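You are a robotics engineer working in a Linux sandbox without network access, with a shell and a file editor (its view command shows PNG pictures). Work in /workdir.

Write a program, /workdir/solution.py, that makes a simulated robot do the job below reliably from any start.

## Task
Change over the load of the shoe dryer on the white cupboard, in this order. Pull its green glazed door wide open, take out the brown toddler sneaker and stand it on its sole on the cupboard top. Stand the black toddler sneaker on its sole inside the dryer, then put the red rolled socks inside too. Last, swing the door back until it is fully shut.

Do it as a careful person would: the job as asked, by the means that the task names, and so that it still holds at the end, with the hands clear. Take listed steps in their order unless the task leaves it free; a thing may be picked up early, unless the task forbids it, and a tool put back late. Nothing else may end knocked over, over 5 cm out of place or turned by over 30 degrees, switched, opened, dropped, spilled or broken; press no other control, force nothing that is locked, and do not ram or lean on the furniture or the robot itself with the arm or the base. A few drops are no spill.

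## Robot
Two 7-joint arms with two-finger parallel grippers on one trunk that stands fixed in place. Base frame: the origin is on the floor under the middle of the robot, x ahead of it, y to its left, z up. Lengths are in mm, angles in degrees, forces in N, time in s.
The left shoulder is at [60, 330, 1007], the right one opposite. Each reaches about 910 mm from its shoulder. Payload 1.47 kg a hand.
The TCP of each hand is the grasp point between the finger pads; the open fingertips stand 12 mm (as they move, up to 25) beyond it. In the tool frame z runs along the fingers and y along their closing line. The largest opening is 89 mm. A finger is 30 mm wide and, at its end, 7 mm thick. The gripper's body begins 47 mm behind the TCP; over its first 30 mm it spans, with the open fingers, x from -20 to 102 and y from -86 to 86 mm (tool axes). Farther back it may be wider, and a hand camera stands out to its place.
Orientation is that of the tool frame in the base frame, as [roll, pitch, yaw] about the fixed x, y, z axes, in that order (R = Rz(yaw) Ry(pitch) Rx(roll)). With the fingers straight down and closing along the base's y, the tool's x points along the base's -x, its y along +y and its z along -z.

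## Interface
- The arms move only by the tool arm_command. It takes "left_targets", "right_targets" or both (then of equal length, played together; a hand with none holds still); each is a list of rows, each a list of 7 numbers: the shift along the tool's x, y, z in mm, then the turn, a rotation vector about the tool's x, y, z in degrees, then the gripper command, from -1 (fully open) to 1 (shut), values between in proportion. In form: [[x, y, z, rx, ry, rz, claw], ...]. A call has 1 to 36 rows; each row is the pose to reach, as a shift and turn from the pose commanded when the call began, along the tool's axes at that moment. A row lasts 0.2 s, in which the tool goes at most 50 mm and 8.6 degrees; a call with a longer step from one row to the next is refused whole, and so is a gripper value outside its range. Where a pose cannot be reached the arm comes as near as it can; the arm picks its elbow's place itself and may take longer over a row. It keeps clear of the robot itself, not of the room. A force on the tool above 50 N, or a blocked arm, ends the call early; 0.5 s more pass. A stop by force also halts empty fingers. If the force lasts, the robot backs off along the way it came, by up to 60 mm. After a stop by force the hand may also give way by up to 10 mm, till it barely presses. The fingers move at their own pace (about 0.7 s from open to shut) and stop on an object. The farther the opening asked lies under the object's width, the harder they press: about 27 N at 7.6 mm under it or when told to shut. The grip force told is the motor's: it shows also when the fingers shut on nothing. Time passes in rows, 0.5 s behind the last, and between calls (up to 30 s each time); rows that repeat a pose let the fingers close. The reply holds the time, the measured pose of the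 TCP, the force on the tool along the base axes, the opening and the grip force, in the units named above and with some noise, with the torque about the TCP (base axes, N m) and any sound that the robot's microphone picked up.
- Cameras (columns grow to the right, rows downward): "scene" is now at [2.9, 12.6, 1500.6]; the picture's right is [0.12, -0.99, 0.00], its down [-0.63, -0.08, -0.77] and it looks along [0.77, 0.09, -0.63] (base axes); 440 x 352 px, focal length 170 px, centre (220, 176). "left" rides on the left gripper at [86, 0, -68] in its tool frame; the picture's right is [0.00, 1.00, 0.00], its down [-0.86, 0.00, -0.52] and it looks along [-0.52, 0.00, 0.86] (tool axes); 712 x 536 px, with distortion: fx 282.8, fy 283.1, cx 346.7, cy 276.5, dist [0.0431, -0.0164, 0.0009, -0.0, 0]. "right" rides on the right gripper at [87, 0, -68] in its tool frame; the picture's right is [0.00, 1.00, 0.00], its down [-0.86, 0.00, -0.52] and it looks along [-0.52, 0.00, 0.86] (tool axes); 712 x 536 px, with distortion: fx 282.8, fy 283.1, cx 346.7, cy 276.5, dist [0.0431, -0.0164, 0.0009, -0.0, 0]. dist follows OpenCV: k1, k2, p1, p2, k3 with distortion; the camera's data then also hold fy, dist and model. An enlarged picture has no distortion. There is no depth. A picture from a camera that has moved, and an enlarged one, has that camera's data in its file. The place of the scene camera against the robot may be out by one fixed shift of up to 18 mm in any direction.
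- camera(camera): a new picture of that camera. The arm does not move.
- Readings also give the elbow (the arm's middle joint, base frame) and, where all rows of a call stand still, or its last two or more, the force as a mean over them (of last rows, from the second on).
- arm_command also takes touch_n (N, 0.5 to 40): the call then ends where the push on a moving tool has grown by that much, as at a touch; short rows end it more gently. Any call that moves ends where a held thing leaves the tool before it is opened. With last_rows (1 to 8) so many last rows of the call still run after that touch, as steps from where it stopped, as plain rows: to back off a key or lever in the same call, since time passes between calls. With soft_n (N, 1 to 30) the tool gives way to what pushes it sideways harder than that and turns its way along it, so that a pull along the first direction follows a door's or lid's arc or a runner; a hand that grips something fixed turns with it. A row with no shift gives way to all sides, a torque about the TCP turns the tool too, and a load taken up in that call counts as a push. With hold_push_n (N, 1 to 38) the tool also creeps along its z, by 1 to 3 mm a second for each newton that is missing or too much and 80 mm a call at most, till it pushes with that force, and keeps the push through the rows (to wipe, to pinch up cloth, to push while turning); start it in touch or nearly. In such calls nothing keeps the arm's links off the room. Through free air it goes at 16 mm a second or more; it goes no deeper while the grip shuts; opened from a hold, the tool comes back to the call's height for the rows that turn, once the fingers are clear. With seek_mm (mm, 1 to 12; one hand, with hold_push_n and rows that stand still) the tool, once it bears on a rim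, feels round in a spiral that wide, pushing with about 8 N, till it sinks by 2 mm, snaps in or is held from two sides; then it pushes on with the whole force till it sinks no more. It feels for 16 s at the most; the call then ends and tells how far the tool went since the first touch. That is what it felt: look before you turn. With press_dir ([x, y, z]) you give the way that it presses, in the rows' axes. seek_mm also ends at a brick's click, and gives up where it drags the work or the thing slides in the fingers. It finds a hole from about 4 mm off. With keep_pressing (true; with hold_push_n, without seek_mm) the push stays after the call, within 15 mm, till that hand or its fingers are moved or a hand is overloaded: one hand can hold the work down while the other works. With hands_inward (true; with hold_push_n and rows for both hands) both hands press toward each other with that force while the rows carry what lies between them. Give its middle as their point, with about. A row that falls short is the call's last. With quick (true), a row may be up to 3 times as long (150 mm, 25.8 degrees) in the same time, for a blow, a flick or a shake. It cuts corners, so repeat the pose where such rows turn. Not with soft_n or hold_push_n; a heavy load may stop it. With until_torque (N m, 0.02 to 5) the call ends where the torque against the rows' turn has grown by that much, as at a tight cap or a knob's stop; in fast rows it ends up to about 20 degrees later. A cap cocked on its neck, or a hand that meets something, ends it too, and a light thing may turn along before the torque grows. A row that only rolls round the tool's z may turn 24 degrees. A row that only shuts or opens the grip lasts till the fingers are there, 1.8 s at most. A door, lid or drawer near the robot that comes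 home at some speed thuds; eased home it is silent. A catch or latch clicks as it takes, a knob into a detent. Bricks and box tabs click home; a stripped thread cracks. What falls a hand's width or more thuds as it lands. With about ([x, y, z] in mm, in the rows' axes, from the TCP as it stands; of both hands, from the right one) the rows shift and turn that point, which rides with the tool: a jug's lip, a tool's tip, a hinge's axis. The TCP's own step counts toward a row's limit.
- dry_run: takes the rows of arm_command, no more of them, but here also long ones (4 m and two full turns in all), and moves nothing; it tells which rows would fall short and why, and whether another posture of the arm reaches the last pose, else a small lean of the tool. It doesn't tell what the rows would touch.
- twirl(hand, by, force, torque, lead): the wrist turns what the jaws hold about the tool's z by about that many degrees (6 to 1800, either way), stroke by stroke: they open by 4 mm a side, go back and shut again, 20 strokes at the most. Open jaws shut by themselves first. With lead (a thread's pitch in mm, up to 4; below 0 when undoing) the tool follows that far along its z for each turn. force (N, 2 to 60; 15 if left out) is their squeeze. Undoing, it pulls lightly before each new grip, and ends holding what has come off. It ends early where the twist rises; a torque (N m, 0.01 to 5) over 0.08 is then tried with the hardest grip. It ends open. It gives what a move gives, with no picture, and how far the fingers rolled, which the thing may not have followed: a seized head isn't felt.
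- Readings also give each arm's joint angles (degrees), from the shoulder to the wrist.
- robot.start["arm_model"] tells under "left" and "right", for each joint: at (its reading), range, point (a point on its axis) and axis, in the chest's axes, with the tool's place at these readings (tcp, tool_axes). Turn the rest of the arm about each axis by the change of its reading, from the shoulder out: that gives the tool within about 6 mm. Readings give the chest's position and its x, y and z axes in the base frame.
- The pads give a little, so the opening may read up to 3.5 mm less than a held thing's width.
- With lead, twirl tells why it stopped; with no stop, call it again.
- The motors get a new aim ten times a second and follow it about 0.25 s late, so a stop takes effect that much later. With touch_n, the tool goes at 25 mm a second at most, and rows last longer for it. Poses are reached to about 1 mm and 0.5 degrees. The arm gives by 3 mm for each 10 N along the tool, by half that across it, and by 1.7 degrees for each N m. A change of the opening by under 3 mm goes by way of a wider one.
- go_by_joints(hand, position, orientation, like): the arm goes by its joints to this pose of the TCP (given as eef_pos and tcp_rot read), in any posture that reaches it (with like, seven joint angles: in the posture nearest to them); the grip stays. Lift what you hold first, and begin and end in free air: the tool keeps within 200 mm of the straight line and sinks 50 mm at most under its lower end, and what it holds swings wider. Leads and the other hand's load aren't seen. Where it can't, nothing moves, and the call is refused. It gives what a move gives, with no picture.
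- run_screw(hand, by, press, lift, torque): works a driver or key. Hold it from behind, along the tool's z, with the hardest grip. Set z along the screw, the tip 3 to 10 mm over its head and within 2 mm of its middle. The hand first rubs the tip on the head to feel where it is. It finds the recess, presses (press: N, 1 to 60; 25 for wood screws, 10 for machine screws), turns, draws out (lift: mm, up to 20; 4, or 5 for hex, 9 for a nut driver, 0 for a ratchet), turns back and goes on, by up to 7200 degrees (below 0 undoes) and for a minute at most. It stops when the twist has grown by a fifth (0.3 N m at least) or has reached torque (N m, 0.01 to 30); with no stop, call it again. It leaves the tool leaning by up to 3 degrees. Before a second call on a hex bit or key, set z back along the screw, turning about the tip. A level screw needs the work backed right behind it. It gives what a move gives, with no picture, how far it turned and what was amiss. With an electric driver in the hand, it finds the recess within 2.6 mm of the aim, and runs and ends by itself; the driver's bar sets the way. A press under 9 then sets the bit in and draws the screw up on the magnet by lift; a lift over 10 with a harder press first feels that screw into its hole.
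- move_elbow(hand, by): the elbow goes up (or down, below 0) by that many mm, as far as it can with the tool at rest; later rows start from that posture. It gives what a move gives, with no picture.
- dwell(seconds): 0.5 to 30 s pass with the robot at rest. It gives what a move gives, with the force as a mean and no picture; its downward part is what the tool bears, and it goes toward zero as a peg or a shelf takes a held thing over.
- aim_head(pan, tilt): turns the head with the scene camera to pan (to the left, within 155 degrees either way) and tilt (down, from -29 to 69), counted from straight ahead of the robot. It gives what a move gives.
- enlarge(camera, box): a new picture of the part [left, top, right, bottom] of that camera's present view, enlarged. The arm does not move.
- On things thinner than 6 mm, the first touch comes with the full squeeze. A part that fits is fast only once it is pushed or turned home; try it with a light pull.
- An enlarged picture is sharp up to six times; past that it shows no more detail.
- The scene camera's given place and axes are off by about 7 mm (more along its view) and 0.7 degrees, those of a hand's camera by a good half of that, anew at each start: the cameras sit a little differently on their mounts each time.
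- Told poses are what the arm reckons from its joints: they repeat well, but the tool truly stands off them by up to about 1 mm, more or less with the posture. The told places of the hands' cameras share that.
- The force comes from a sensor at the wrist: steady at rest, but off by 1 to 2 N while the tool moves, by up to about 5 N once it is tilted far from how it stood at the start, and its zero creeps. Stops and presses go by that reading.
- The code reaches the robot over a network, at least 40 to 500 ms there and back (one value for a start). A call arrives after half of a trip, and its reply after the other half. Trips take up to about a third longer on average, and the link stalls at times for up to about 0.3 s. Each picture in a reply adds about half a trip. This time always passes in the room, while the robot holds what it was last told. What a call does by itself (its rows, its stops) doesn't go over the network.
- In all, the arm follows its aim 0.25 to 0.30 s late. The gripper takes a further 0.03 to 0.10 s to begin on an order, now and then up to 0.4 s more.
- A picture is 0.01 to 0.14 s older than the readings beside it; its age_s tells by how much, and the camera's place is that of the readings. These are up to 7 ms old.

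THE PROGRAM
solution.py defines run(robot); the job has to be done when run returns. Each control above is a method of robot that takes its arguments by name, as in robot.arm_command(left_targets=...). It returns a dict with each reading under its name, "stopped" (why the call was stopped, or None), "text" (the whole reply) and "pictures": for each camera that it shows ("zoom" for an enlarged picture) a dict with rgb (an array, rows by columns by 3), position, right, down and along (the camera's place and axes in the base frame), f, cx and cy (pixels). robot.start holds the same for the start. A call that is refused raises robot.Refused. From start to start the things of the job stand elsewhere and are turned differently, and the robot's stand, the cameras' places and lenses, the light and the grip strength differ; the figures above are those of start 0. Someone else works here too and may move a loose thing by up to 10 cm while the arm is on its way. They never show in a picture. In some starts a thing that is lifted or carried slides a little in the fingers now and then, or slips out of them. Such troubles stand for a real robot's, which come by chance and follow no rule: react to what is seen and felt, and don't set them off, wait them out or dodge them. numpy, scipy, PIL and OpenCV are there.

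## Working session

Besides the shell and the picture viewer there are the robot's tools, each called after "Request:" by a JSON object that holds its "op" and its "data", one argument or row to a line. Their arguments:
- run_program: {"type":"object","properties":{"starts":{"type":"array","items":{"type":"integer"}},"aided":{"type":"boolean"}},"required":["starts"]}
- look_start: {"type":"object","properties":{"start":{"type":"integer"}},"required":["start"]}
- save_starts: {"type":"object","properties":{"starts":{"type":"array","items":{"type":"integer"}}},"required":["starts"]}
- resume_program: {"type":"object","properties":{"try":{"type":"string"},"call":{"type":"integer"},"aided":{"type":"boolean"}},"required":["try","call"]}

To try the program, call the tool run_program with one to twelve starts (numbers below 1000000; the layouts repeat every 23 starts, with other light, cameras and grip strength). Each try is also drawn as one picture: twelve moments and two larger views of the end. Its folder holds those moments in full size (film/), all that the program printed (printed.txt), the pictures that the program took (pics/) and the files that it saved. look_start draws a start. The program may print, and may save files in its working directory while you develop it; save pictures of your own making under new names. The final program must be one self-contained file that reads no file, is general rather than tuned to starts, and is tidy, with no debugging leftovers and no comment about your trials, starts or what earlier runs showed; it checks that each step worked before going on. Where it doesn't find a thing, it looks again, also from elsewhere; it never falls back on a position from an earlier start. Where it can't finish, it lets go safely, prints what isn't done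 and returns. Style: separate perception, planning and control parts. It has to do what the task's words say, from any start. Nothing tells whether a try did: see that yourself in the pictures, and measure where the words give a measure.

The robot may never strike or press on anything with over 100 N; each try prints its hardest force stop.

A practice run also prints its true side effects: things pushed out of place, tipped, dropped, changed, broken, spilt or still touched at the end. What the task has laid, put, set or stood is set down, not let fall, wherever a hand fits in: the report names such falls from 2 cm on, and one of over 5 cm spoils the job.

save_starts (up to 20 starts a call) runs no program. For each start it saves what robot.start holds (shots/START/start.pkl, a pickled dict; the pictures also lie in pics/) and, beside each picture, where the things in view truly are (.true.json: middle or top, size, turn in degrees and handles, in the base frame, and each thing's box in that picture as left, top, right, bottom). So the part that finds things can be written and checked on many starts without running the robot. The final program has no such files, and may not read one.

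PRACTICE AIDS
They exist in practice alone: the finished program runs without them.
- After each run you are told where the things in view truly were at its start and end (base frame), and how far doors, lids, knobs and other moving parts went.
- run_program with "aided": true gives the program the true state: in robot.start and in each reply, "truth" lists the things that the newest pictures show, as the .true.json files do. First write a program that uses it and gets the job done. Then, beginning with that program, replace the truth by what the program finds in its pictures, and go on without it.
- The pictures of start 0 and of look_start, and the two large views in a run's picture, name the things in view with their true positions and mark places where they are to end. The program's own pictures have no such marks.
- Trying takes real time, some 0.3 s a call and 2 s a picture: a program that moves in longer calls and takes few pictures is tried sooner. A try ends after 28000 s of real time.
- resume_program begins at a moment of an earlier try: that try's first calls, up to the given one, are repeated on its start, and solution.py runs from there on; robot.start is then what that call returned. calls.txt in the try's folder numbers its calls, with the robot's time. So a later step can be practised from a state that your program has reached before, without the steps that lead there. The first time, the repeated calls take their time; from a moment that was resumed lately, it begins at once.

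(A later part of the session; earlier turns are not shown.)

Request:
{"op": "run_program", "data": {
  "starts": [24,1,14,19,15,16,7,11],
  "aided": true
}}

```text
start 24: the program ran to its end; ended at 412 s after 198 calls; force stops 0; side effects: none; picture: runs/033_start24/film.png
truly, at the start (base frame, mm): shoe dryer door middle [595.0, 73.0, 953.0], turned to 0.0 degrees (shut 0.0, open 110.0); right toddler suede sneaker middle [700.0, 17.0, 869.0], turned 172.0 degrees; shoe-care cupboard top top [805.0, 200.0, 800.0], turned -90.0 degrees; right toddler mesh sneaker middle [784.0, -349.0, 835.0], turned 90.0 degrees; shoe dryer top [766.0, 59.0, 836.0], turned 82.0 degrees; rolled socks middle [632.0, -342.0, 830.0], turned -103.0 degrees; start button of the shoe dryer middle [564.0, -64.0, 1128.0], slid to -0.0 (shut 0.0, open 4.0)
truly, at the end (base frame, mm): shoe dryer door middle [595.0, 73.0, 953.0], turned to 0.0 degrees (shut 0.0, open 110.0); right toddler suede sneaker middle [693.0, -220.0, 833.0], turned -166.0 degrees; right toddler mesh sneaker middle [721.0, 146.0, 871.0], turned 9.0 degrees; shoe dryer top [766.0, 59.0, 836.0], turned 82.0 degrees; rolled socks middle [678.0, 9.0, 866.0], turned 172.0 degrees
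truly, parts that move: shoe dryer door turns from 0 (shut) to 110 (open) degrees: 0 at the start, 0 to 104.7 on the way, 0 at the end; start button of the shoe dryer slides from 0 (shut) to 4 (open) mm: -0 at the start, -0 to -0 on the way, -0 at the end; shoe dryer fan turns from 0 (shut) to 360 (open) degrees: -0 at the start, -0 to -0 on the way, -0 at the end; right shoe-care cupboard door turns from 0 (shut) to 108 (open) degrees: 0 at the start, 0 to 0 on the way, 0 at the end
  astray [ 19.9 -27.8  13.9 156.1  30.5 -32.3  29. ] [ 60.   -2.2 -44.   -6.1  24.  -17.6 -36.9]
PLAN t112 brown r c19 x0 h36 p148 sk0 r12 a0 top
PLAN t178 black r c37 x-34 h44 p44 sk10 r12 a0 in
PLAN t235 red s r c12 x-17 h30 p33 sk0 r0 a0 in

start 1: the program ran to its end; ended at 370 s after 190 calls; force stops 0; side effects: none; picture: runs/033_start1/film.png
truly, at the start (base frame, mm): shoe dryer door middle [595.0, 73.0, 953.0], turned to 0.0 degrees (shut 0.0, open 110.0); right toddler suede sneaker middle [700.0, 17.0, 869.0], turned 172.0 degrees; shoe-care cupboard top top [805.0, 200.0, 800.0], turned -90.0 degrees; right toddler mesh sneaker middle [784.0, -349.0, 835.0], turned 90.0 degrees; shoe dryer top [766.0, 59.0, 836.0], turned 82.0 degrees; rolled socks middle [632.0, -342.0, 830.0], turned -103.0 degrees; start button of the shoe dryer middle [564.0, -64.0, 1128.0], slid to -0.0 (shut 0.0, open 4.0); shoe dryer middle [782.0, 57.0, 977.0], turned 82.0 degrees; right kids boot middle [680.0, 360.0, 857.0], turned -180.0 degrees
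truly, at the end (base frame, mm): shoe dryer door middle [595.0, 73.0, 953.0], turned to 0.0 degrees (shut 0.0, open 110.0); right toddler suede sneaker middle [694.0, -221.0, 833.0], turned -166.0 degrees; right toddler mesh sneaker middle [717.0, 105.0, 871.0], turned 173.0 degrees; shoe dryer top [766.0, 59.0, 836.0], turned 82.0 degrees; rolled socks middle [676.0, -9.0, 866.0], turned 172.0 degrees
truly, parts that move: shoe dryer door turns from 0 (shut) to 110 (open) degrees: 0 at the start, 0 to 103.6 on the way, 0 at the end; start button of the shoe dryer slides from 0 (shut) to 4 (open) mm: -0 at the start, -0 to -0 on the way, -0 at the end; shoe dryer fan turns from 0 (shut) to 360 (open) degrees: -0 at the start, -0 to -0 on the way, -0 at the end; right shoe-care cupboard door turns from 0 (shut) to 108 (open) degrees: 0 at the start, 0 to 0 on the way, 0 at the end
PLAN t91 brown r c19 x0 h36 p148 sk0 r12 a0 top
PLAN t150 black r c12 x-17 h36 p108 sk0 r-12 a0 top
PLAN t189 black r c13 x15 h26 p135 sk0 r0 a0 in
PLAN t230 red s r c12 x-17 h30 p33 sk0 r0 a0 in

start 14: the program ran to its end; ended at 396 s after 224 calls; force stops 0; side effects: none; picture: runs/033_start14/film.png
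truly, at the start (base frame, mm): shoe dryer door middle [569.0, 60.0, 953.0], turned to 0.0 degrees (shut 0.0, open 110.0); right toddler suede sneaker middle [680.0, 20.0, 869.0], turned -180.0 degrees; shoe-care cupboard top top [755.0, 250.0, 800.0], turned -90.0 degrees; right toddler mesh sneaker middle [704.0, -233.0, 835.0], turned 101.0 degrees; shoe dryer top [740.0, 70.0, 836.0], turned 90.0 degrees; rolled socks middle [569.0, -246.0, 830.0], turned 87.0 degrees; start button of the shoe dryer middle [558.0, -80.0, 1128.0], slid to -0.0 (shut 0.0, open 4.0); shoe dryer middle [756.0, 70.0, 977.0], turned 90.0 degrees
truly, at the end (base frame, mm): shoe dryer door middle [569.0, 60.0, 953.0], turned to 0.0 degrees (shut 0.0, open 110.0); right toddler suede sneaker middle [826.0, -315.0, 833.0], turned -139.0 degrees; right toddler mesh sneaker middle [686.0, 152.0, 871.0], turned 12.0 degrees; shoe dryer top [740.0, 70.0, 836.0], turned 90.0 degrees; rolled socks middle [670.0, 32.0, 866.0], turned 14.0 degrees
truly, parts that move: shoe dryer door turns from 0 (shut) to 110 (open) degrees: 0 at the start, 0 to 104.7 on the way, 0 at the end; start button of the shoe dryer slides from 0 (shut) to 4 (open) mm: -0 at the start, -0 to -0 on the way, -0 at the end; shoe dryer fan turns from 0 (shut) to 360 (open) degrees: -0 at the start, -0 to -0 on the way, -0 at the end; right shoe-care cupboard door turns from 0 (shut) to 108 (open) degrees: 0 at the start, 0 to 0 on the way, 0 at the end
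PLAN t87 brown r c18 x15 h26 p147 sk0 r0 a0 top
  STOP 129.3 stopped in row 8 (right hand): the held thing left the tool; the commanded pose is now the
  seen brown sneaker shot 11 err [1.  2.1 1. ] tilt 0 changed [26.  0.] roll 0 judge 0.98 0.87
  examined brown roll 0 yaw 180 [652.   15.9 869. ] true (0, 179.0, [653.0, 17.0, 869.0]) shot 14
PLAN t182 brown r c16 x0 h36 p148 sk10 r-12 a0 top
PLAN t221 black r c27 x-17 h46 p45 sk0 r0 a0 in
PLAN t269 red s r c12 x15 h30 p135 sk0 r0 a0 in

start 19: the program ran to its end; ended at 341 s after 174 calls; force stops 0; side effects: none; picture: runs/033_start19/film.png
truly, at the start (base frame, mm): shoe dryer door middle [619.0, -11.0, 953.0], turned to 0.0 degrees (shut 0.0, open 110.0); right toddler suede sneaker middle [724.0, -64.0, 869.0], turned 173.0 degrees; shoe-care cupboard top top [805.0, 100.0, 800.0], turned -90.0 degrees; right toddler mesh sneaker middle [835.0, -382.0, 835.0], turned -100.0 degrees; shoe dryer top [789.0, -21.0, 836.0], turned 83.0 degrees; rolled socks middle [689.0, -389.0, 830.0], turned -172.0 degrees; start button of the shoe dryer middle [591.0, -148.0, 1128.0], slid to -0.0 (shut 0.0, open 4.0)
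truly, at the end (base frame, mm): shoe dryer door middle [619.0, -11.0, 953.0], turned to 0.0 degrees (shut 0.0, open 110.0); right toddler suede sneaker middle [637.0, -277.0, 833.0], turned 180.0 degrees; right toddler mesh sneaker middle [743.0, 60.0, 871.0], turned -167.0 degrees; shoe dryer top [789.0, -21.0, 836.0], turned 83.0 degrees; rolled socks middle [703.0, -73.0, 865.0], turned 173.0 degrees; start button of the shoe dryer middle [591.0, -148.0, 1128.0], slid to -0.0 (shut 0.0, open 4.0)
truly, parts that move: shoe dryer door turns from 0 (shut) to 110 (open) degrees: 0 at the start, 0 to 104.6 on the way, 0 at the end; start button of the shoe dryer slides from 0 (shut) to 4 (open) mm: -0 at the start, -0 to -0 on the way, -0 at the end; shoe dryer fan turns from 0 (shut) to 360 (open) degrees: -0 at the start, -0 to -0 on the way, -0 at the end; right shoe-care cupboard door turns from 0 (shut) to 108 (open) degrees: 0 at the start, 0 to 0 on the way, 0 at the end
PLAN t111 brown r c23 x15 h26 p147 sk0 r0 a0 top
PLAN t145 black r c33 x-17 h46 p147 sk20 r0 a0 in
PLAN t200 red s r c12 x-17 h30 p45 sk0 r0 a0 in
  HOP FAILED 214.5 [-26.6   3.4  44.4 131.3 -10.4 145.  -66.6] [ 179.5 -333.4 1080. ] None

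start 15: the program ran to its end; ended at 341 s after 186 calls; force stops 0; side effects: none; picture: runs/033_start15/film.png
truly, at the start (base frame, mm): shoe dryer door middle [569.0, -40.0, 953.0], turned to 0.0 degrees (shut 0.0, open 110.0); right toddler suede sneaker middle [680.0, -80.0, 869.0], turned -180.0 degrees; right toddler mesh sneaker middle [756.0, -388.0, 835.0], turned -84.0 degrees; shoe dryer top [740.0, -30.0, 836.0], turned 90.0 degrees; rolled socks middle [561.0, -349.0, 830.0], turned -98.0 degrees; start button of the shoe dryer middle [557.0, -180.0, 1128.0], slid to -0.0 (shut 0.0, open 4.0); shoe dryer middle [756.0, -30.0, 977.0], turned 90.0 degrees; right kids boot middle [630.0, 309.0, 857.0], turned 180.0 degrees
truly, at the end (base frame, mm): shoe dryer door middle [569.0, -40.0, 953.0], turned to 0.0 degrees (shut 0.0, open 110.0); right toddler suede sneaker middle [658.0, -355.0, 833.0], turned -107.0 degrees; right toddler mesh sneaker middle [683.0, 27.0, 871.0], turned -139.0 degrees; shoe dryer top [740.0, -30.0, 836.0], turned 90.0 degrees; rolled socks middle [661.0, -110.0, 866.0], turned -180.0 degrees; start button of the shoe dryer middle [557.0, -180.0, 1128.0], slid to -0.0 (shut 0.0, open 4.0)
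truly, parts that move: shoe dryer door turns from 0 (shut) to 110 (open) degrees: 0 at the start, 0 to 106 on the way, 0 at the end; start button of the shoe dryer slides from 0 (shut) to 4 (open) mm: -0 at the start, -0 to -0 on the way, -0 at the end; shoe dryer fan turns from 0 (shut) to 360 (open) degrees: -0 at the start, -0 to -0 on the way, 0 at the end; right shoe-care cupboard door turns from 0 (shut) to 108 (open) degrees: 0 at the start, 0 to 0 on the way, 0 at the end
PLAN t114 brown r c41 x15 h32 p148 sk0 r-12 a0 top
PLAN t157 black r c27 x15 h32 p148 sk10 r12 a0 in
PLAN t200 red s r c16 x-17 h30 p45 sk0 r0 a0 in

start 16: the program ran to its end; ended at 402 s after 202 calls; force stops 0; side effects: none; picture: runs/033_start16/film.png
truly, at the start (base frame, mm): shoe dryer door middle [700.0, -27.0, 953.0], turned to 0.0 degrees (shut 0.0, open 110.0); right toddler suede sneaker middle [766.0, -124.0, 869.0], turned 144.0 degrees; right toddler mesh sneaker middle [549.0, -460.0, 835.0], turned -98.0 degrees; shoe dryer top [844.0, -118.0, 836.0], turned 54.0 degrees; rolled socks middle [597.0, -279.0, 830.0], turned -58.0 degrees; start button of the shoe dryer middle [609.0, -133.0, 1128.0], slid to -0.0 (shut 0.0, open 4.0)
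truly, at the end (base frame, mm): shoe dryer door middle [700.0, -27.0, 953.0], turned to 0.0 degrees (shut 0.0, open 110.0); right toddler suede sneaker middle [714.0, -464.0, 833.0], turned 133.0 degrees; right toddler mesh sneaker middle [812.0, -46.0, 871.0], turned -167.0 degrees; shoe dryer top [844.0, -118.0, 836.0], turned 54.0 degrees; rolled socks middle [740.0, -140.0, 866.0], turned 158.0 degrees; start button of the shoe dryer middle [609.0, -133.0, 1128.0], slid to -0.0 (shut 0.0, open 4.0)
truly, parts that move: shoe dryer door turns from 0 (shut) to 110 (open) degrees: 0 at the start, 0 to 103.7 on the way, 0 at the end; start button of the shoe dryer slides from 0 (shut) to 4 (open) mm: -0 at the start, -0 to -0 on the way, -0 at the end; shoe dryer fan turns from 0 (shut) to 360 (open) degrees: -0 at the start, -0 to -0 on the way, -0 at the end; right shoe-care cupboard door turns from 0 (shut) to 108 (open) degrees: 0 at the start, 0 to 0 on the way, 0 at the end
PLAN t114 brown r c16 x15 h26 p147 sk0 r0 a0 top
PLAN t182 black r c29 x30 h26 p147 sk10 r0 a0 in
PLAN t244 red s r c24 x15 h36 p148 sk0 r12 a0 in

start 7: the program ran to its end; ended at 364 s after 208 calls; force stops 0; side effects: none; picture: runs/033_start7/film.png
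truly, at the start (base frame, mm): shoe dryer door middle [669.0, 160.0, 953.0], turned to 0.0 degrees (shut 0.0, open 110.0); right toddler suede sneaker middle [780.0, 120.0, 869.0], turned -180.0 degrees; right toddler mesh sneaker middle [841.0, -158.0, 835.0], turned -114.0 degrees; shoe dryer top [840.0, 170.0, 836.0], turned 90.0 degrees; rolled socks middle [727.0, -214.0, 830.0], turned 102.0 degrees; start button of the shoe dryer middle [657.0, 20.0, 1128.0], slid to -0.0 (shut 0.0, open 4.0)
truly, at the end (base frame, mm): shoe dryer door middle [669.0, 160.0, 953.0], turned to 0.0 degrees (shut 0.0, open 110.0); right toddler suede sneaker middle [708.0, -112.0, 833.0], turned 170.0 degrees; shoe-care cupboard top top [855.0, 350.0, 800.0], turned -90.0 degrees; right toddler mesh sneaker middle [762.0, 109.0, 871.0], turned -163.0 degrees; shoe dryer top [840.0, 170.0, 836.0], turned 90.0 degrees; rolled socks middle [749.0, 213.0, 866.0], turned 17.0 degrees
truly, parts that move: shoe dryer door turns from 0 (shut) to 110 (open) degrees: 0 at the start, 0 to 105.3 on the way, 0 at the end; start button of the shoe dryer slides from 0 (shut) to 4 (open) mm: -0 at the start, -0 to -0 on the way, -0 at the end; shoe dryer fan turns from 0 (shut) to 360 (open) degrees: -0 at the start, -0 to -0 on the way, -0 at the end; right shoe-care cupboard door turns from 0 (shut) to 108 (open) degrees: 0 at the start, 0 to 0 on the way, 0 at the end
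PLAN t113 brown r c14 x15 h26 p147 sk10 r0 a0 top
PLAN t159 black r c34 x0 h26 p135 sk0 r0 a0 in
  astray [-42.6  -0.4  51.2  75.9 -36.5  81.1 -69.9] [ 26.6   0.  -26.5   0.2   0.   -0.2  -0. ]
PLAN t212 red s r c29 x15 h36 p148 sk10 r12 a0 in
  seen red socks shot 17 err [ 2.3 -9.6  1. ] tilt 0 changed [8.5 3. ] roll 0 judge 0.99 0.97

start 11: the program ran to its end; ended at 345 s after 175 calls; force stops 0; side effects: none; picture: runs/033_start11/film.png
truly, at the start (base frame, mm): shoe dryer door middle [584.0, 158.0, 953.0], turned to 0.0 degrees (shut 0.0, open 110.0); right toddler suede sneaker middle [700.0, 138.0, 869.0], turned -170.0 degrees; shoe-care cupboard top top [755.0, 350.0, 800.0], turned -90.0 degrees; right toddler mesh sneaker middle [821.0, -132.0, 835.0], turned 50.0 degrees; shoe dryer top [751.0, 198.0, 836.0], turned 100.0 degrees; rolled socks middle [663.0, -240.0, 830.0], turned 47.0 degrees; start button of the shoe dryer middle [597.0, 19.0, 1128.0], slid to -0.0 (shut 0.0, open 4.0)
truly, at the end (base frame, mm): shoe dryer door middle [584.0, 158.0, 953.0], turned to 0.0 degrees (shut 0.0, open 110.0); right toddler suede sneaker middle [608.0, -140.0, 833.0], turned -150.0 degrees; shoe-care cupboard top top [755.0, 350.0, 800.0], turned -90.0 degrees; right toddler mesh sneaker middle [670.0, 248.0, 871.0], turned 25.0 degrees; shoe dryer top [751.0, 198.0, 836.0], turned 100.0 degrees; rolled socks middle [688.0, 106.0, 866.0], turned 10.0 degrees
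truly, parts that move: shoe dryer door turns from 0 (shut) to 110 (open) degrees: 0 at the start, 0 to 105.5 on the way, 0 at the end; start button of the shoe dryer slides from 0 (shut) to 4 (open) mm: -0 at the start, -0 to -0 on the way, -0 at the end; shoe dryer fan turns from 0 (shut) to 360 (open) degrees: -0 at the start, -0 to -0 on the way, -0 at the end; right shoe-care cupboard door turns from 0 (shut) to 108 (open) degrees: 0 at the start, 0 to 0 on the way, 0 at the end
PLAN t121 brown r c9 x15 h26 p147 sk0 r0 a0 top
PLAN t155 black r c26 x-17 h46 p45 sk0 r0 a0 in
PLAN t204 red s r c11 x-17 h30 p33 sk0 r0 a0 in
  seen red socks shot 15 err [ 0.9 -5.9  2. ] tilt 0 changed [60.3  1.5] roll 0 judge 0.98 0.97
PLAN t230 red s r c14 x-17 h30 p45 sk0 r0 a0 in
```

```bash
cd /workdir && cat dev/src/10_geometry.py dev/src/20_robot.py dev/src/30_room.py
```

```text
"""Change over the load of a shoe dryer with two arms.

Parts: geometry, models of robot and room, perception, planning, control, and the job.
Lengths are in mm, angles in degrees, forces in N; poses are 4 x 4 matrices in the base frame.
"""
from collections import Counter
from dataclasses import dataclass, field, replace
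from functools import cache, partial
from itertools import islice, permutations, product

import cv2
import numpy as np
from scipy.ndimage import map_coordinates
from scipy.optimize import least_squares, minimize
from scipy.spatial.transform import Rotation


class Failure(Exception):
    """A step could not be done."""


# ======================================================================================
# Geometry
# ======================================================================================

def turn(axis, degrees):
    """Rotation about 'x', 'y' or 'z'; an array of angles gives an array of poses."""
    angle = np.radians(np.asarray(degrees, float))
    i, j = {'x': (1, 2), 'y': (2, 0), 'z': (0, 1)}[axis]
    pose = np.tile(np.eye(4), angle.shape + (1, 1))
    pose[..., i, i] = pose[..., j, j] = np.cos(angle)
    pose[..., j, i] = np.sin(angle)
    pose[..., i, j] = -pose[..., j, i]
    return pose


def shift(x=0.0, y=0.0, z=0.0):
    vector = np.stack(np.broadcast_arrays(x, y, z), -1)
    pose = np.tile(np.eye(4), vector.shape[:-1] + (1, 1))
    pose[..., :3, 3] = vector
    return pose


def planar(x, y, z, yaw):
    return shift(x, y, z) @ turn('z', yaw)


def pointing(heading, pitch):
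    """Tool attitude with the fingers along heading, pitched down, and the camera on top."""
    return turn('z', heading) @ turn('y', 90.0 + np.asarray(pitch)) @ turn('z', 180.0)


def invert(pose):
    out = np.array(pose)
    out[..., :3, :3] = np.swapaxes(pose[..., :3, :3], -1, -2)
    out[..., :3, 3] = -np.einsum('...ij,...j->...i', out[..., :3, :3], pose[..., :3, 3])
    return out


def transform(pose, points):
    """Points (..., n, 3) given in the frame of pose (..., 4, 4), in the outer frame."""
    points = np.asarray(points, float)
    if points.ndim == 1:
        return pose[..., :3, :3] @ points + pose[..., :3, 3]
    return points @ np.swapaxes(pose[..., :3, :3], -1, -2) + pose[..., None, :3, 3]


def moved(pose, vector):
    """The pose shifted along the base axes."""
    return shift(*vector) @ pose


def yaw_of(pose):
    return np.degrees(np.arctan2(pose[..., 1, 0], pose[..., 0, 0]))


def roll_of(pose):
    return np.degrees(np.arctan2(pose[..., 2, 1], pose[..., 2, 2]))


def wrap(degrees):
    return (degrees + 180.0) % 360.0 - 180.0


def rotation_vector(matrix):
    return Rotation.from_matrix(matrix[..., :3, :3]).as_rotvec(degrees=True)


def small_motion(vector):
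    """Pose from a shift and a rotation vector."""
    pose = shift(*vector[:3])
    pose[:3, :3] = Rotation.from_rotvec(vector[3:], degrees=True).as_matrix()
    return pose


def separation(a, b):
    """Distance and angle between two poses."""
    between = invert(a) @ b
    return (np.linalg.norm(between[..., :3, 3], axis=-1),
            np.linalg.norm(rotation_vector(between), axis=-1))


def blend(a, b, share):
    between = invert(a) @ b
    return a @ small_motion(share * np.r_[between[:3, 3], rotation_vector(between)])


def subdivide(waypoints, step=20.0, angle=6.0):
    """Poses along the straight lines between the waypoints."""
    poses = [waypoints[0]]
    for a, b in zip(waypoints, waypoints[1:]):
        far, turned = separation(a, b)
        count = int(np.ceil(max(far / step, turned / angle)))
        poses += [blend(a, b, (i + 1) / count) for i in range(count)]
    return np.array(poses)


@dataclass
class Balls:
    """Spheres that stand in for a body: centres (..., n, 3) and radii (n)."""
    centres: np.ndarray
    radii: np.ndarray

    def at(self, pose):
        return Balls(transform(pose, self.centres), self.radii)

    def gap(self, solids, most=90.0):
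        """Least distance to any of the solids, up to most."""
        centres = self.centres.reshape(-1, *self.centres.shape[-2:])
        middle = centres.mean(1)
        reach = (np.linalg.norm(centres - middle[:, None], axis=-1) + self.radii).max(1)
        gaps = np.full(len(centres), most)
        for solid in solids:
            near = solid.distance(middle) - reach < gaps
            gaps[near] = np.minimum(gaps[near], (solid.distance(centres[near]) - self.radii).min(1))
        return gaps.reshape(self.centres.shape[:-2])

    def gap_to_balls(self, other):
        apart = self.centres[..., :, None, :] - other.centres[..., None, :, :]
        reach = self.radii[:, None] + other.radii
        return (np.sqrt((apart ** 2).sum(-1)) - reach).min((-1, -2))


@dataclass
class Box:
    """The block from low to high in the frame of pose."""
    pose: np.ndarray
    low: tuple
    high: tuple

    def distance(self, points):
        local = (points - self.pose[:3, 3]) @ self.pose[:3, :3]
        x, y, z = np.moveaxis(np.maximum(self.low - local, local - self.high), -1, 0)
        outside = np.sqrt(np.maximum(x, 0) ** 2 + np.maximum(y, 0) ** 2 + np.maximum(z, 0) ** 2)
        return outside + np.minimum(np.maximum(np.maximum(x, y), z), 0)

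    def entry(self, origin, rays):
        """At what multiple of each ray from the origin the block begins; endless if it is missed."""
        start = transform(invert(self.pose), origin)
        local = rays @ self.pose[:3, :3] + 1e-12
        a, b = (self.low - start) / local, (self.high - start) / local
        enter, leave = np.minimum(a, b).max(-1), np.maximum(a, b).min(-1)
        return np.where((enter < leave) & (enter > 0), enter, np.inf)


@dataclass
class Hull:
    """The convex body inside the planes (normal, offset) in the frame of pose."""
    pose: np.ndarray
    planes: np.ndarray

    def distance(self, points):
        local = (points - self.pose[:3, 3]) @ self.pose[:3, :3]
        return (local @ self.planes[:, :3].T + self.planes[:, 3]).max(-1)


# ======================================================================================
# Model of the robot
# ======================================================================================

HANDS = ('right', 'left')
OPEN = 88.9
FINGER_WIDTH = 30.0
SHOULDER = np.array([60.0, -330.0, 1007.0])
LINKS = np.array([[0, 0, 0], [0, 0, 0], [0, 0, 293], [52.5, 0, 0], [-77.5, 0, 342.5],
                  [0, 0, 0], [-76, 0, 97], [0, 0, 149.8]], float)
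JOINT_LOW = np.array([-175, -116, -175, -3, -175, -95, -175], float)
JOINT_HIGH = np.array([175, 118, 175, 181, 175, 178, 175], float)
EASY_POSTURE = np.array([15, -20, -10, 110, 0, 55, 0], float)
PARKED = np.array([-25, -45, 0, 115, 0, 75, 0], float)
CAMERA_MOUNT = shift(86.4, 0, -68.1) @ turn('y', -31.1) @ turn('z', 90)
STAND = [Box(np.eye(4), (-170, -470, 690), (190, 470, 742)),
         Box(np.eye(4), (-140, -40, 740), (-55, 40, 1420)),
         Box(np.eye(4), (-140, -90, 1420), (60, 90, 1620))]
# Capsules of the right arm: link, one end, the other end, radius.
CAPSULES = [(0, (0, 0, -230), (0, 0, 0), 50), (0, (0, 0, 0), (0, 85, 0), 52),
            (1, (0, 90, 0), (0, 85, 125), 47), (1, (0, 45, 130), (0, 0, 140), 50),
            (1, (0, 0, 180), (0, 0, 240), 50), (2, (25, 0, -30), (52, 0, 0), 52),
            (2, (52, -30, 0), (52, -60, 0), 50), (3, (-20, -68, 25), (-70, -55, 95), 44),
            (3, (-77, 0, 100), (-77, 0, 210), 47), (4, (0, -45, -105), (0, -52, -35), 37),
            (4, (0, 20, 0), (0, -42, 0), 45), (5, (-38, 0, 0), (-76, 0, -5), 48),
            (5, (-76, 0, 35), (-76, 0, 85), 43)]


def finger_linkage(opening):
    """Cosine and sine of the linkage's swing, and how far the tips stand beyond the TCP."""
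    swing = 0.85 * (1 - opening / OPEN)
    cos, sin = np.cos(swing), np.sin(swing)
    return cos, sin, 35.5 * sin + 42 * cos - 30


def finger_balls(opening):
    """The two fingers with their linkage, in the tool frame."""
    (cos, sin, tip), pad = finger_linkage(opening), opening / 2
    half = [(x, pad + 3.5, tip - 4, 4) for x in (-11, 0, 11)]
    half += [(x, pad + 6, tip - back, 6) for x in (-9, 9) for back in (16, 28)]
    half += [(x, pad + 14, tip - 43, 9) for x in (-7, 7)]
    half += [(0, pad + 25, tip - 60, 11), (0, 35 + 41 * cos - 23 * sin, 41 * sin + 23 * cos - 91, 11)]
    rows = np.array([(x, side * y, z, r) for x, y, z, r in half for side in (1, -1)])
    return Balls(rows[:, :3], rows[:, 3])


def palm_balls():
    """The gripper's body with its camera, in the tool frame."""
    rows = [(x, y, -59, 12) for x in (-10, 10) for y in (-40, -20, 0, 20, 40)]
    rows += [(0, y, -82, 27) for y in (-26, 0, 26)]
    rows += [(0, y, -110, 35) for y in (-16, 16)] + [(0, y, -140, 39) for y in (-8, 8)]
    rows += [(-46, y, z, 14) for y in (-10, 10) for z in (-89, -108)]
    rows += [(96, 0, -80, 23), (62, 0, -107, 11), (0, 0, -170, 42), (0, 46, -167, 10),
             (0, -46, -167, 10)]
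    rows = np.array(rows, float)
    return Balls(rows[:, :3], rows[:, 3])


PALM = palm_balls()


def hand_balls(opening):
    fingers = finger_balls(opening)
    return Balls(np.r_[fingers.centres, PALM.centres], np.r_[fingers.radii, PALM.radii])


class Arm:
    """Kinematics and bulk of one arm; the left one is the mirror image of the right."""

    def __init__(self, hand):
        self.side = 1.0 if hand == 'right' else -1.0
        self.mirror = np.array([1.0, self.side, 1.0])
        self.shoulder = SHOULDER * self.mirror
        links, centres, radii = [], [], []
        for link, a, b, radius in CAPSULES:
            count = int(np.ceil(np.linalg.norm(np.subtract(a, b)) / 45)) + 1
            links += [link] * count
            radii += [radius] * count
            centres += list(np.linspace(a, b, count) * self.mirror)
        self.ball_links = np.array(links)
        self.ball_centres, self.ball_radii = np.array(centres), np.array(radii, float)

    def frames(self, joints):
        """Poses (..., 8, 4, 4) of the seven links and the tool."""
        joints = np.asarray(joints, float)
        pose, out = shift(*self.shoulder), []
        for j in range(7):
            step = turn('y', joints[..., j]) if j % 2 else turn('z', self.side * joints[..., j])
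            step[..., :3, 3] = LINKS[j]
            pose = pose @ step
            out.append(pose)
        out.append(pose @ planar(*LINKS[7], 180.0))
        return np.stack(out, -3)

    def tool(self, joints):
        return self.frames(joints)[..., 7, :, :]

    def balls(self, frames, links=range(7)):
        chosen = np.isin(self.ball_links, links)
        of = frames[..., self.ball_links[chosen], :3, :]
        centres = np.einsum('...nij,nj->...ni', of[..., :3], self.ball_centres[chosen])
        return Balls(centres + of[..., 3], self.ball_radii[chosen])

    def overreach(self, poses):
        """How much too far the wrist's centre is at best; below 0 within reach."""
        to_shoulder = transform(invert(poses), self.shoulder)
        across = np.hypot(to_shoulder[..., 0], to_shoulder[..., 1]) + LINKS[6, 0]
        along = to_shoulder[..., 2] + LINKS[6, 2] + LINKS[7, 2]
        span = np.linalg.norm(LINKS[2] + LINKS[3]) + np.linalg.norm(LINKS[4])
        return np.hypot(across, along) - span

    def postures(self, pose):
        """All joint angles that reach the pose, over a grid of the last joint; easy ones first."""
        def matrix(axis, angle):
            return turn(axis, angle)[..., :3, :3]

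        def slope(x, z):
            return np.degrees(np.arctan2(x, z))

        attitude = pose[:3, :3] * np.outer(self.mirror, self.mirror)
        q7 = np.arange(-162.0, 163.0, 4.0)
        r6 = attitude @ matrix('z', 180.0 - q7)
        wrist = pose[:3, 3] * self.mirror - LINKS[7, 2] * attitude[:, 2] - r6 @ LINKS[6] - SHOULDER
        upper, fore = LINKS[2] + LINKS[3], LINKS[4]
        cos = ((wrist ** 2).sum(1) - upper @ upper - fore @ fore) / (
            2 * np.linalg.norm(upper) * np.linalg.norm(fore))
        q4 = slope(*upper[::2]) - slope(*fore[::2]) + np.degrees(np.arccos(np.clip(cos, -1, 1)))
        in4 = matrix('y', -q4) @ upper + fore
        in6 = np.einsum('nji,nj->ni', r6, wrist)
        sin5 = -in6[:, 1] / in4[:, 0]
        solvable = (np.abs(cos) < 1) & (np.abs(sin5) < 1)
        principal = np.degrees(np.arcsin(np.clip(sin5, -1, 1)))
        found = []
        for q5, sign in product((principal, 180 - principal), (1, -1)):
            q6 = slope(in4[:, 0] * np.cos(np.radians(q5)), in4[:, 2]) - slope(in6[:, 0], in6[:, 2])
            r3 = r6 @ matrix('y', -q6) @ matrix('z', -q5) @ matrix('y', -q4)
            q1 = slope(sign * r3[:, 1, 2], sign * r3[:, 0, 2])
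            q2 = sign * np.degrees(np.arccos(np.clip(r3[:, 2, 2], -1, 1)))
            q3 = slope(sign * r3[:, 2, 1], -sign * r3[:, 2, 0])
            found.append(wrap(np.c_[q1, q2, q3, q4, q5, q6, q7])[solvable])
        joints = np.vstack(found)
        joints = joints[self.leeway(joints) > 0]
        return joints[np.argsort(self.strain(joints))]

    @staticmethod
    def leeway(joints):
        """Degrees left to the joints' ends and to a stretched or folded elbow, less a reserve."""
        ends = np.minimum(joints - JOINT_LOW, JOINT_HIGH - joints).min(-1) - 8
        return np.minimum(ends, np.minimum(joints[..., 3] - 36, 168 - joints[..., 3]))

    @staticmethod
    def strain(joints):
        weights = np.array([0.8, 0.5, 0.8, 0.3, 1.0, 0.6, 0.6])
        return np.linalg.norm((joints - EASY_POSTURE) * weights, axis=-1)

    def follow(self, joints, poses):
        """Joint paths (n, k, 7) from n postures along k poses, by least joint motion as the
        robot does it, and for each whether it keeps to the poses without a jump."""
        joints, path = np.array(joints, float), []
        kept = np.ones(len(joints), bool)
        for pose in poses:
            before = joints
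            for _ in range(3):
                frames = self.frames(joints)
                tool = frames[:, 7]
                axes = frames[:, :7, :3, 2] * self.side
                axes[:, 1::2] = frames[:, 1:7:2, :3, 1]
                levers = (tool[:, None, :3, 3] - frames[:, :7, :3, 3]) / 1000
                jacobian = np.concatenate([np.cross(axes, levers), axes], -1)
                twist = np.cross(tool[:, :3, :3], pose[:3, :3], axis=-2).sum(-1) / 2
                error = np.c_[(pose[:3, 3] - tool[:, :3, 3]) / 1000, twist]
                square = np.swapaxes(jacobian, 1, 2) @ jacobian + 1e-5 * np.eye(6)
                step = jacobian @ np.linalg.solve(square, error[..., None])
                joints = joints + np.degrees(step[..., 0])
            kept &= np.linalg.norm(error, axis=1) < 1e-3
            kept &= (np.abs(joints - before).max(1) < 24) & (self.leeway(joints) > 0)
            path.append(joints)
        return np.stack(path, 1), kept


ARMS = {hand: Arm(hand) for hand in HANDS}


# ======================================================================================
# Model of the room
# ======================================================================================
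# The dryer's frame lies on the floor under the hinge, x into the dryer and y to its left.
# The cupboard's frame lies on the floor under its top's front right corner, with like axes.

TOP = 800.0
RACK = 836.0
CEILING = 1084.0
DRYER_WIDTH, DRYER_DEPTH, DRYER_TOP = 400.0, 388.0, 1155.0
WALL = 16.0
DOOR_THICKNESS, DOOR_BOTTOM, DOOR_TOP = 18.0, 812.0, 1097.0
WINDOW = (-341.0, -35.0), (859.0, 1056.0)
HANDLE = np.array([-40.0, -370.0, 955.0])
CUPBOARD_DEPTH, CUPBOARD_WIDTH, CUPBOARD_DOORS = 455.0, 1300.0, 22.0
# How far a sneaker that lies on its side has rolled, and how high its middle then is.
SIDE_ROLL, SIDE_HEIGHT = 96.0, 24.0


class Shape:
    """A thing as cross-sections along its length x, standing on z = 0.

    A section is (x, right, left, shoulder, crown, top): it is as wide as right to left up to
    the height of its shoulder, and narrows from there to crown times that at its top.
    """

    def __init__(self, sections):
        self.sections = np.array(sections, float)
        self.length = np.ptp(self.sections[:, 0])
        self.width = np.ptp(self.sections[:, 1:3])
        self.height = self.sections[:, 5].max()
        x, right, left, shoulder, crown, top = self.sections.T
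        middle, half = (left + right) / 2, (left - right) / 2 * crown
        outline = [(right, 0 * x), (right, shoulder), (middle - half, top),
                   (middle + half, top), (left, shoulder), (left, 0 * x)]
        self.points = np.vstack([np.c_[x, y, z] for y, z in outline])
        self.balls = Balls(self.points, np.zeros(len(self.points)))
        normals = np.array([(x, y, z) for x, y, z in product((-2, -1, 0, 1, 2), repeat=3)
                            if np.gcd.reduce((x, y, z)) == 1 and (z >= 0 or x == y == 0)
                            and abs(x) + abs(y) + abs(z) < 4], float)
        normals /= np.linalg.norm(normals, axis=1, keepdims=True)
        self.planes = np.c_[normals, -(self.points @ normals.T).max(0)]

    def solid(self, pose):
        return Hull(pose, self.planes)

    def resting(self, roll):
        """The thing's pose over its place when it has rolled about its length by that angle."""
        return shift(z=SIDE_HEIGHT if roll else self.height / 2) @ turn('x', roll) @ shift(z=-self.height / 2)

    def place(self, pose):
        """The level pose on the surface under a resting thing's middle."""
        return pose @ invert(self.resting(0 if stands(pose) else roll_of(pose)))


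def stands(pose):
    return abs(roll_of(pose)) < 45


def leans(pose):
    """Whether a thing in that pose is on the edge of its sole, so that it sinks onto the sole."""
    return stands(pose) and abs(roll_of(pose)) > 1


def middle_of(pose):
    return transform(pose, (0, 0, 32))


BROWN, BLACK, SOCKS = 'brown sneaker', 'black sneaker', 'red socks'
SHAPES = {
    BROWN: Shape([(-67, -10, 10, 20, .8, 62), (-55, -21, 21, 20, .7, 64), (-10, -26, 26, 15, .5, 66),
                  (15, -29, 29, 15, .4, 54), (40, -29, 29, 15, .5, 40), (58, -22, 22, 15, .6, 32),
                  (67, -9, 9, 15, .6, 24)]),
    BLACK: Shape([(-71, -10, 10, 20, .8, 58), (-58, -22, 22, 20, .7, 61), (-8, -28, 28, 15, .5, 70),
                  (17, -31, 31, 15, .4, 57), (42, -31, 31, 15, .5, 40), (61, -24, 24, 15, .6, 31),
                  (71, -10, 10, 15, .6, 22)]),
    SOCKS: Shape([(-43, -32, 32, 42, .5, 59), (43, -32, 32, 42, .5, 59)]),
}


@dataclass
class Room:
    """What is known of the furniture, the loose things' poses by name, and grasps that failed."""
    dryer: np.ndarray
    cupboard: np.ndarray
    door_angle: float = 0.0
    things: dict = field(default_factory=dict)
    failed: Counter = field(default_factory=Counter)

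    def door(self, angle=None):
        return self.dryer @ turn('z', -np.asarray(self.door_angle if angle is None else angle))

    def door_solids(self, angle=None):
        """The door's leaf and its handle."""
        pose = self.door(angle)
        return [Box(pose, (0, -DRYER_WIDTH, DOOR_BOTTOM), (DOOR_THICKNESS, 0, DOOR_TOP)),
                Box(pose, HANDLE - (7, 7, 75), HANDLE + (40, 7, 75))]

    def surfaces(self):
        """What things stand on: the cupboard, and the dryer's base with the rack."""
        return [Box(self.cupboard, (-CUPBOARD_DOORS, 0, 0), (CUPBOARD_DEPTH, CUPBOARD_WIDTH, TOP)),
                Box(self.dryer, (DOOR_THICKNESS, -DRYER_WIDTH, TOP), (DRYER_DEPTH, 0, RACK))]

    def casing(self):
        """The dryer's sides, roof, front panel and back."""
        front, right = DOOR_THICKNESS, -DRYER_WIDTH
        return [Box(self.dryer, (front, right, TOP), (DRYER_DEPTH, right + WALL, DRYER_TOP)),
                Box(self.dryer, (front, -WALL, TOP), (DRYER_DEPTH, 0, DRYER_TOP)),
                Box(self.dryer, (front, right, CEILING), (DRYER_DEPTH, 0, DRYER_TOP)),
                Box(self.dryer, (0, right, DOOR_TOP), (front, 0, DRYER_TOP)),
                Box(self.dryer, (330, right, TOP), (DRYER_DEPTH, 0, DRYER_TOP))]

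    def walls(self):
        """The dryer's casing, controls and cord, the things on its left, and the room's walls."""
        right = -DRYER_WIDTH
        return self.casing() + [
            Box(self.dryer, (-10, right, DOOR_TOP), (0, 0, DRYER_TOP)),
            Box(self.dryer, (335, right - 90, TOP), (DRYER_DEPTH + 60, right, TOP + 40)),
            Box(self.dryer, (10, 40, TOP), (440, 700, 1040)),
            Box(self.cupboard, (-1500, -900, 0), (900, -520, 2500)), self.back_wall()]

    def back_wall(self):
        return Box(self.cupboard, (CUPBOARD_DEPTH - 50, -600, 0), (900, 2000, 2500))

    def blinds(self):
        """What hides things from a camera."""
        return self.casing() + self.door_solids()

    def thing_solids(self):
        return [SHAPES[name].solid(pose) for name, pose in self.things.items()]

    def obstacles(self):
        return self.walls() + self.door_solids() + self.thing_solids()

    def solids(self):
        return self.surfaces() + self.obstacles()

    def shelf_space(self):
        """Where loose things may stand on the cupboard beside the dryer."""
        side = transform(invert(self.cupboard) @ self.dryer, (0, -DRYER_WIDTH, 0))[1]
        return Box(self.cupboard, (-CUPBOARD_DOORS, 0, TOP), (CUPBOARD_DEPTH, side, TOP + 75))

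    def with_thing(self, name, pose):
        return replace(self, things={**self.things, name: pose})

    def without(self, *names):
        return replace(self, things={key: pose for key, pose in self.things.items() if key not in names})

    def level_at(self, point):
        """The height of the rack or of the free cupboard top under the point, or None."""
        depth, side, _ = transform(invert(self.dryer), point)
        x, y, _ = transform(invert(self.cupboard), point)
        if -DRYER_WIDTH < side < 0 and depth > DOOR_THICKNESS:
            return RACK if depth < DRYER_DEPTH else None
        return TOP if side < 0 and -CUPBOARD_DOORS < x < CUPBOARD_DEPTH and y > 0 else None

    def in_dryer(self, pose):
        x, y, _ = transform(invert(self.dryer), pose[:3, 3])
        return bool(0 < x < DRYER_DEPTH and -DRYER_WIDTH < y < 0)
```

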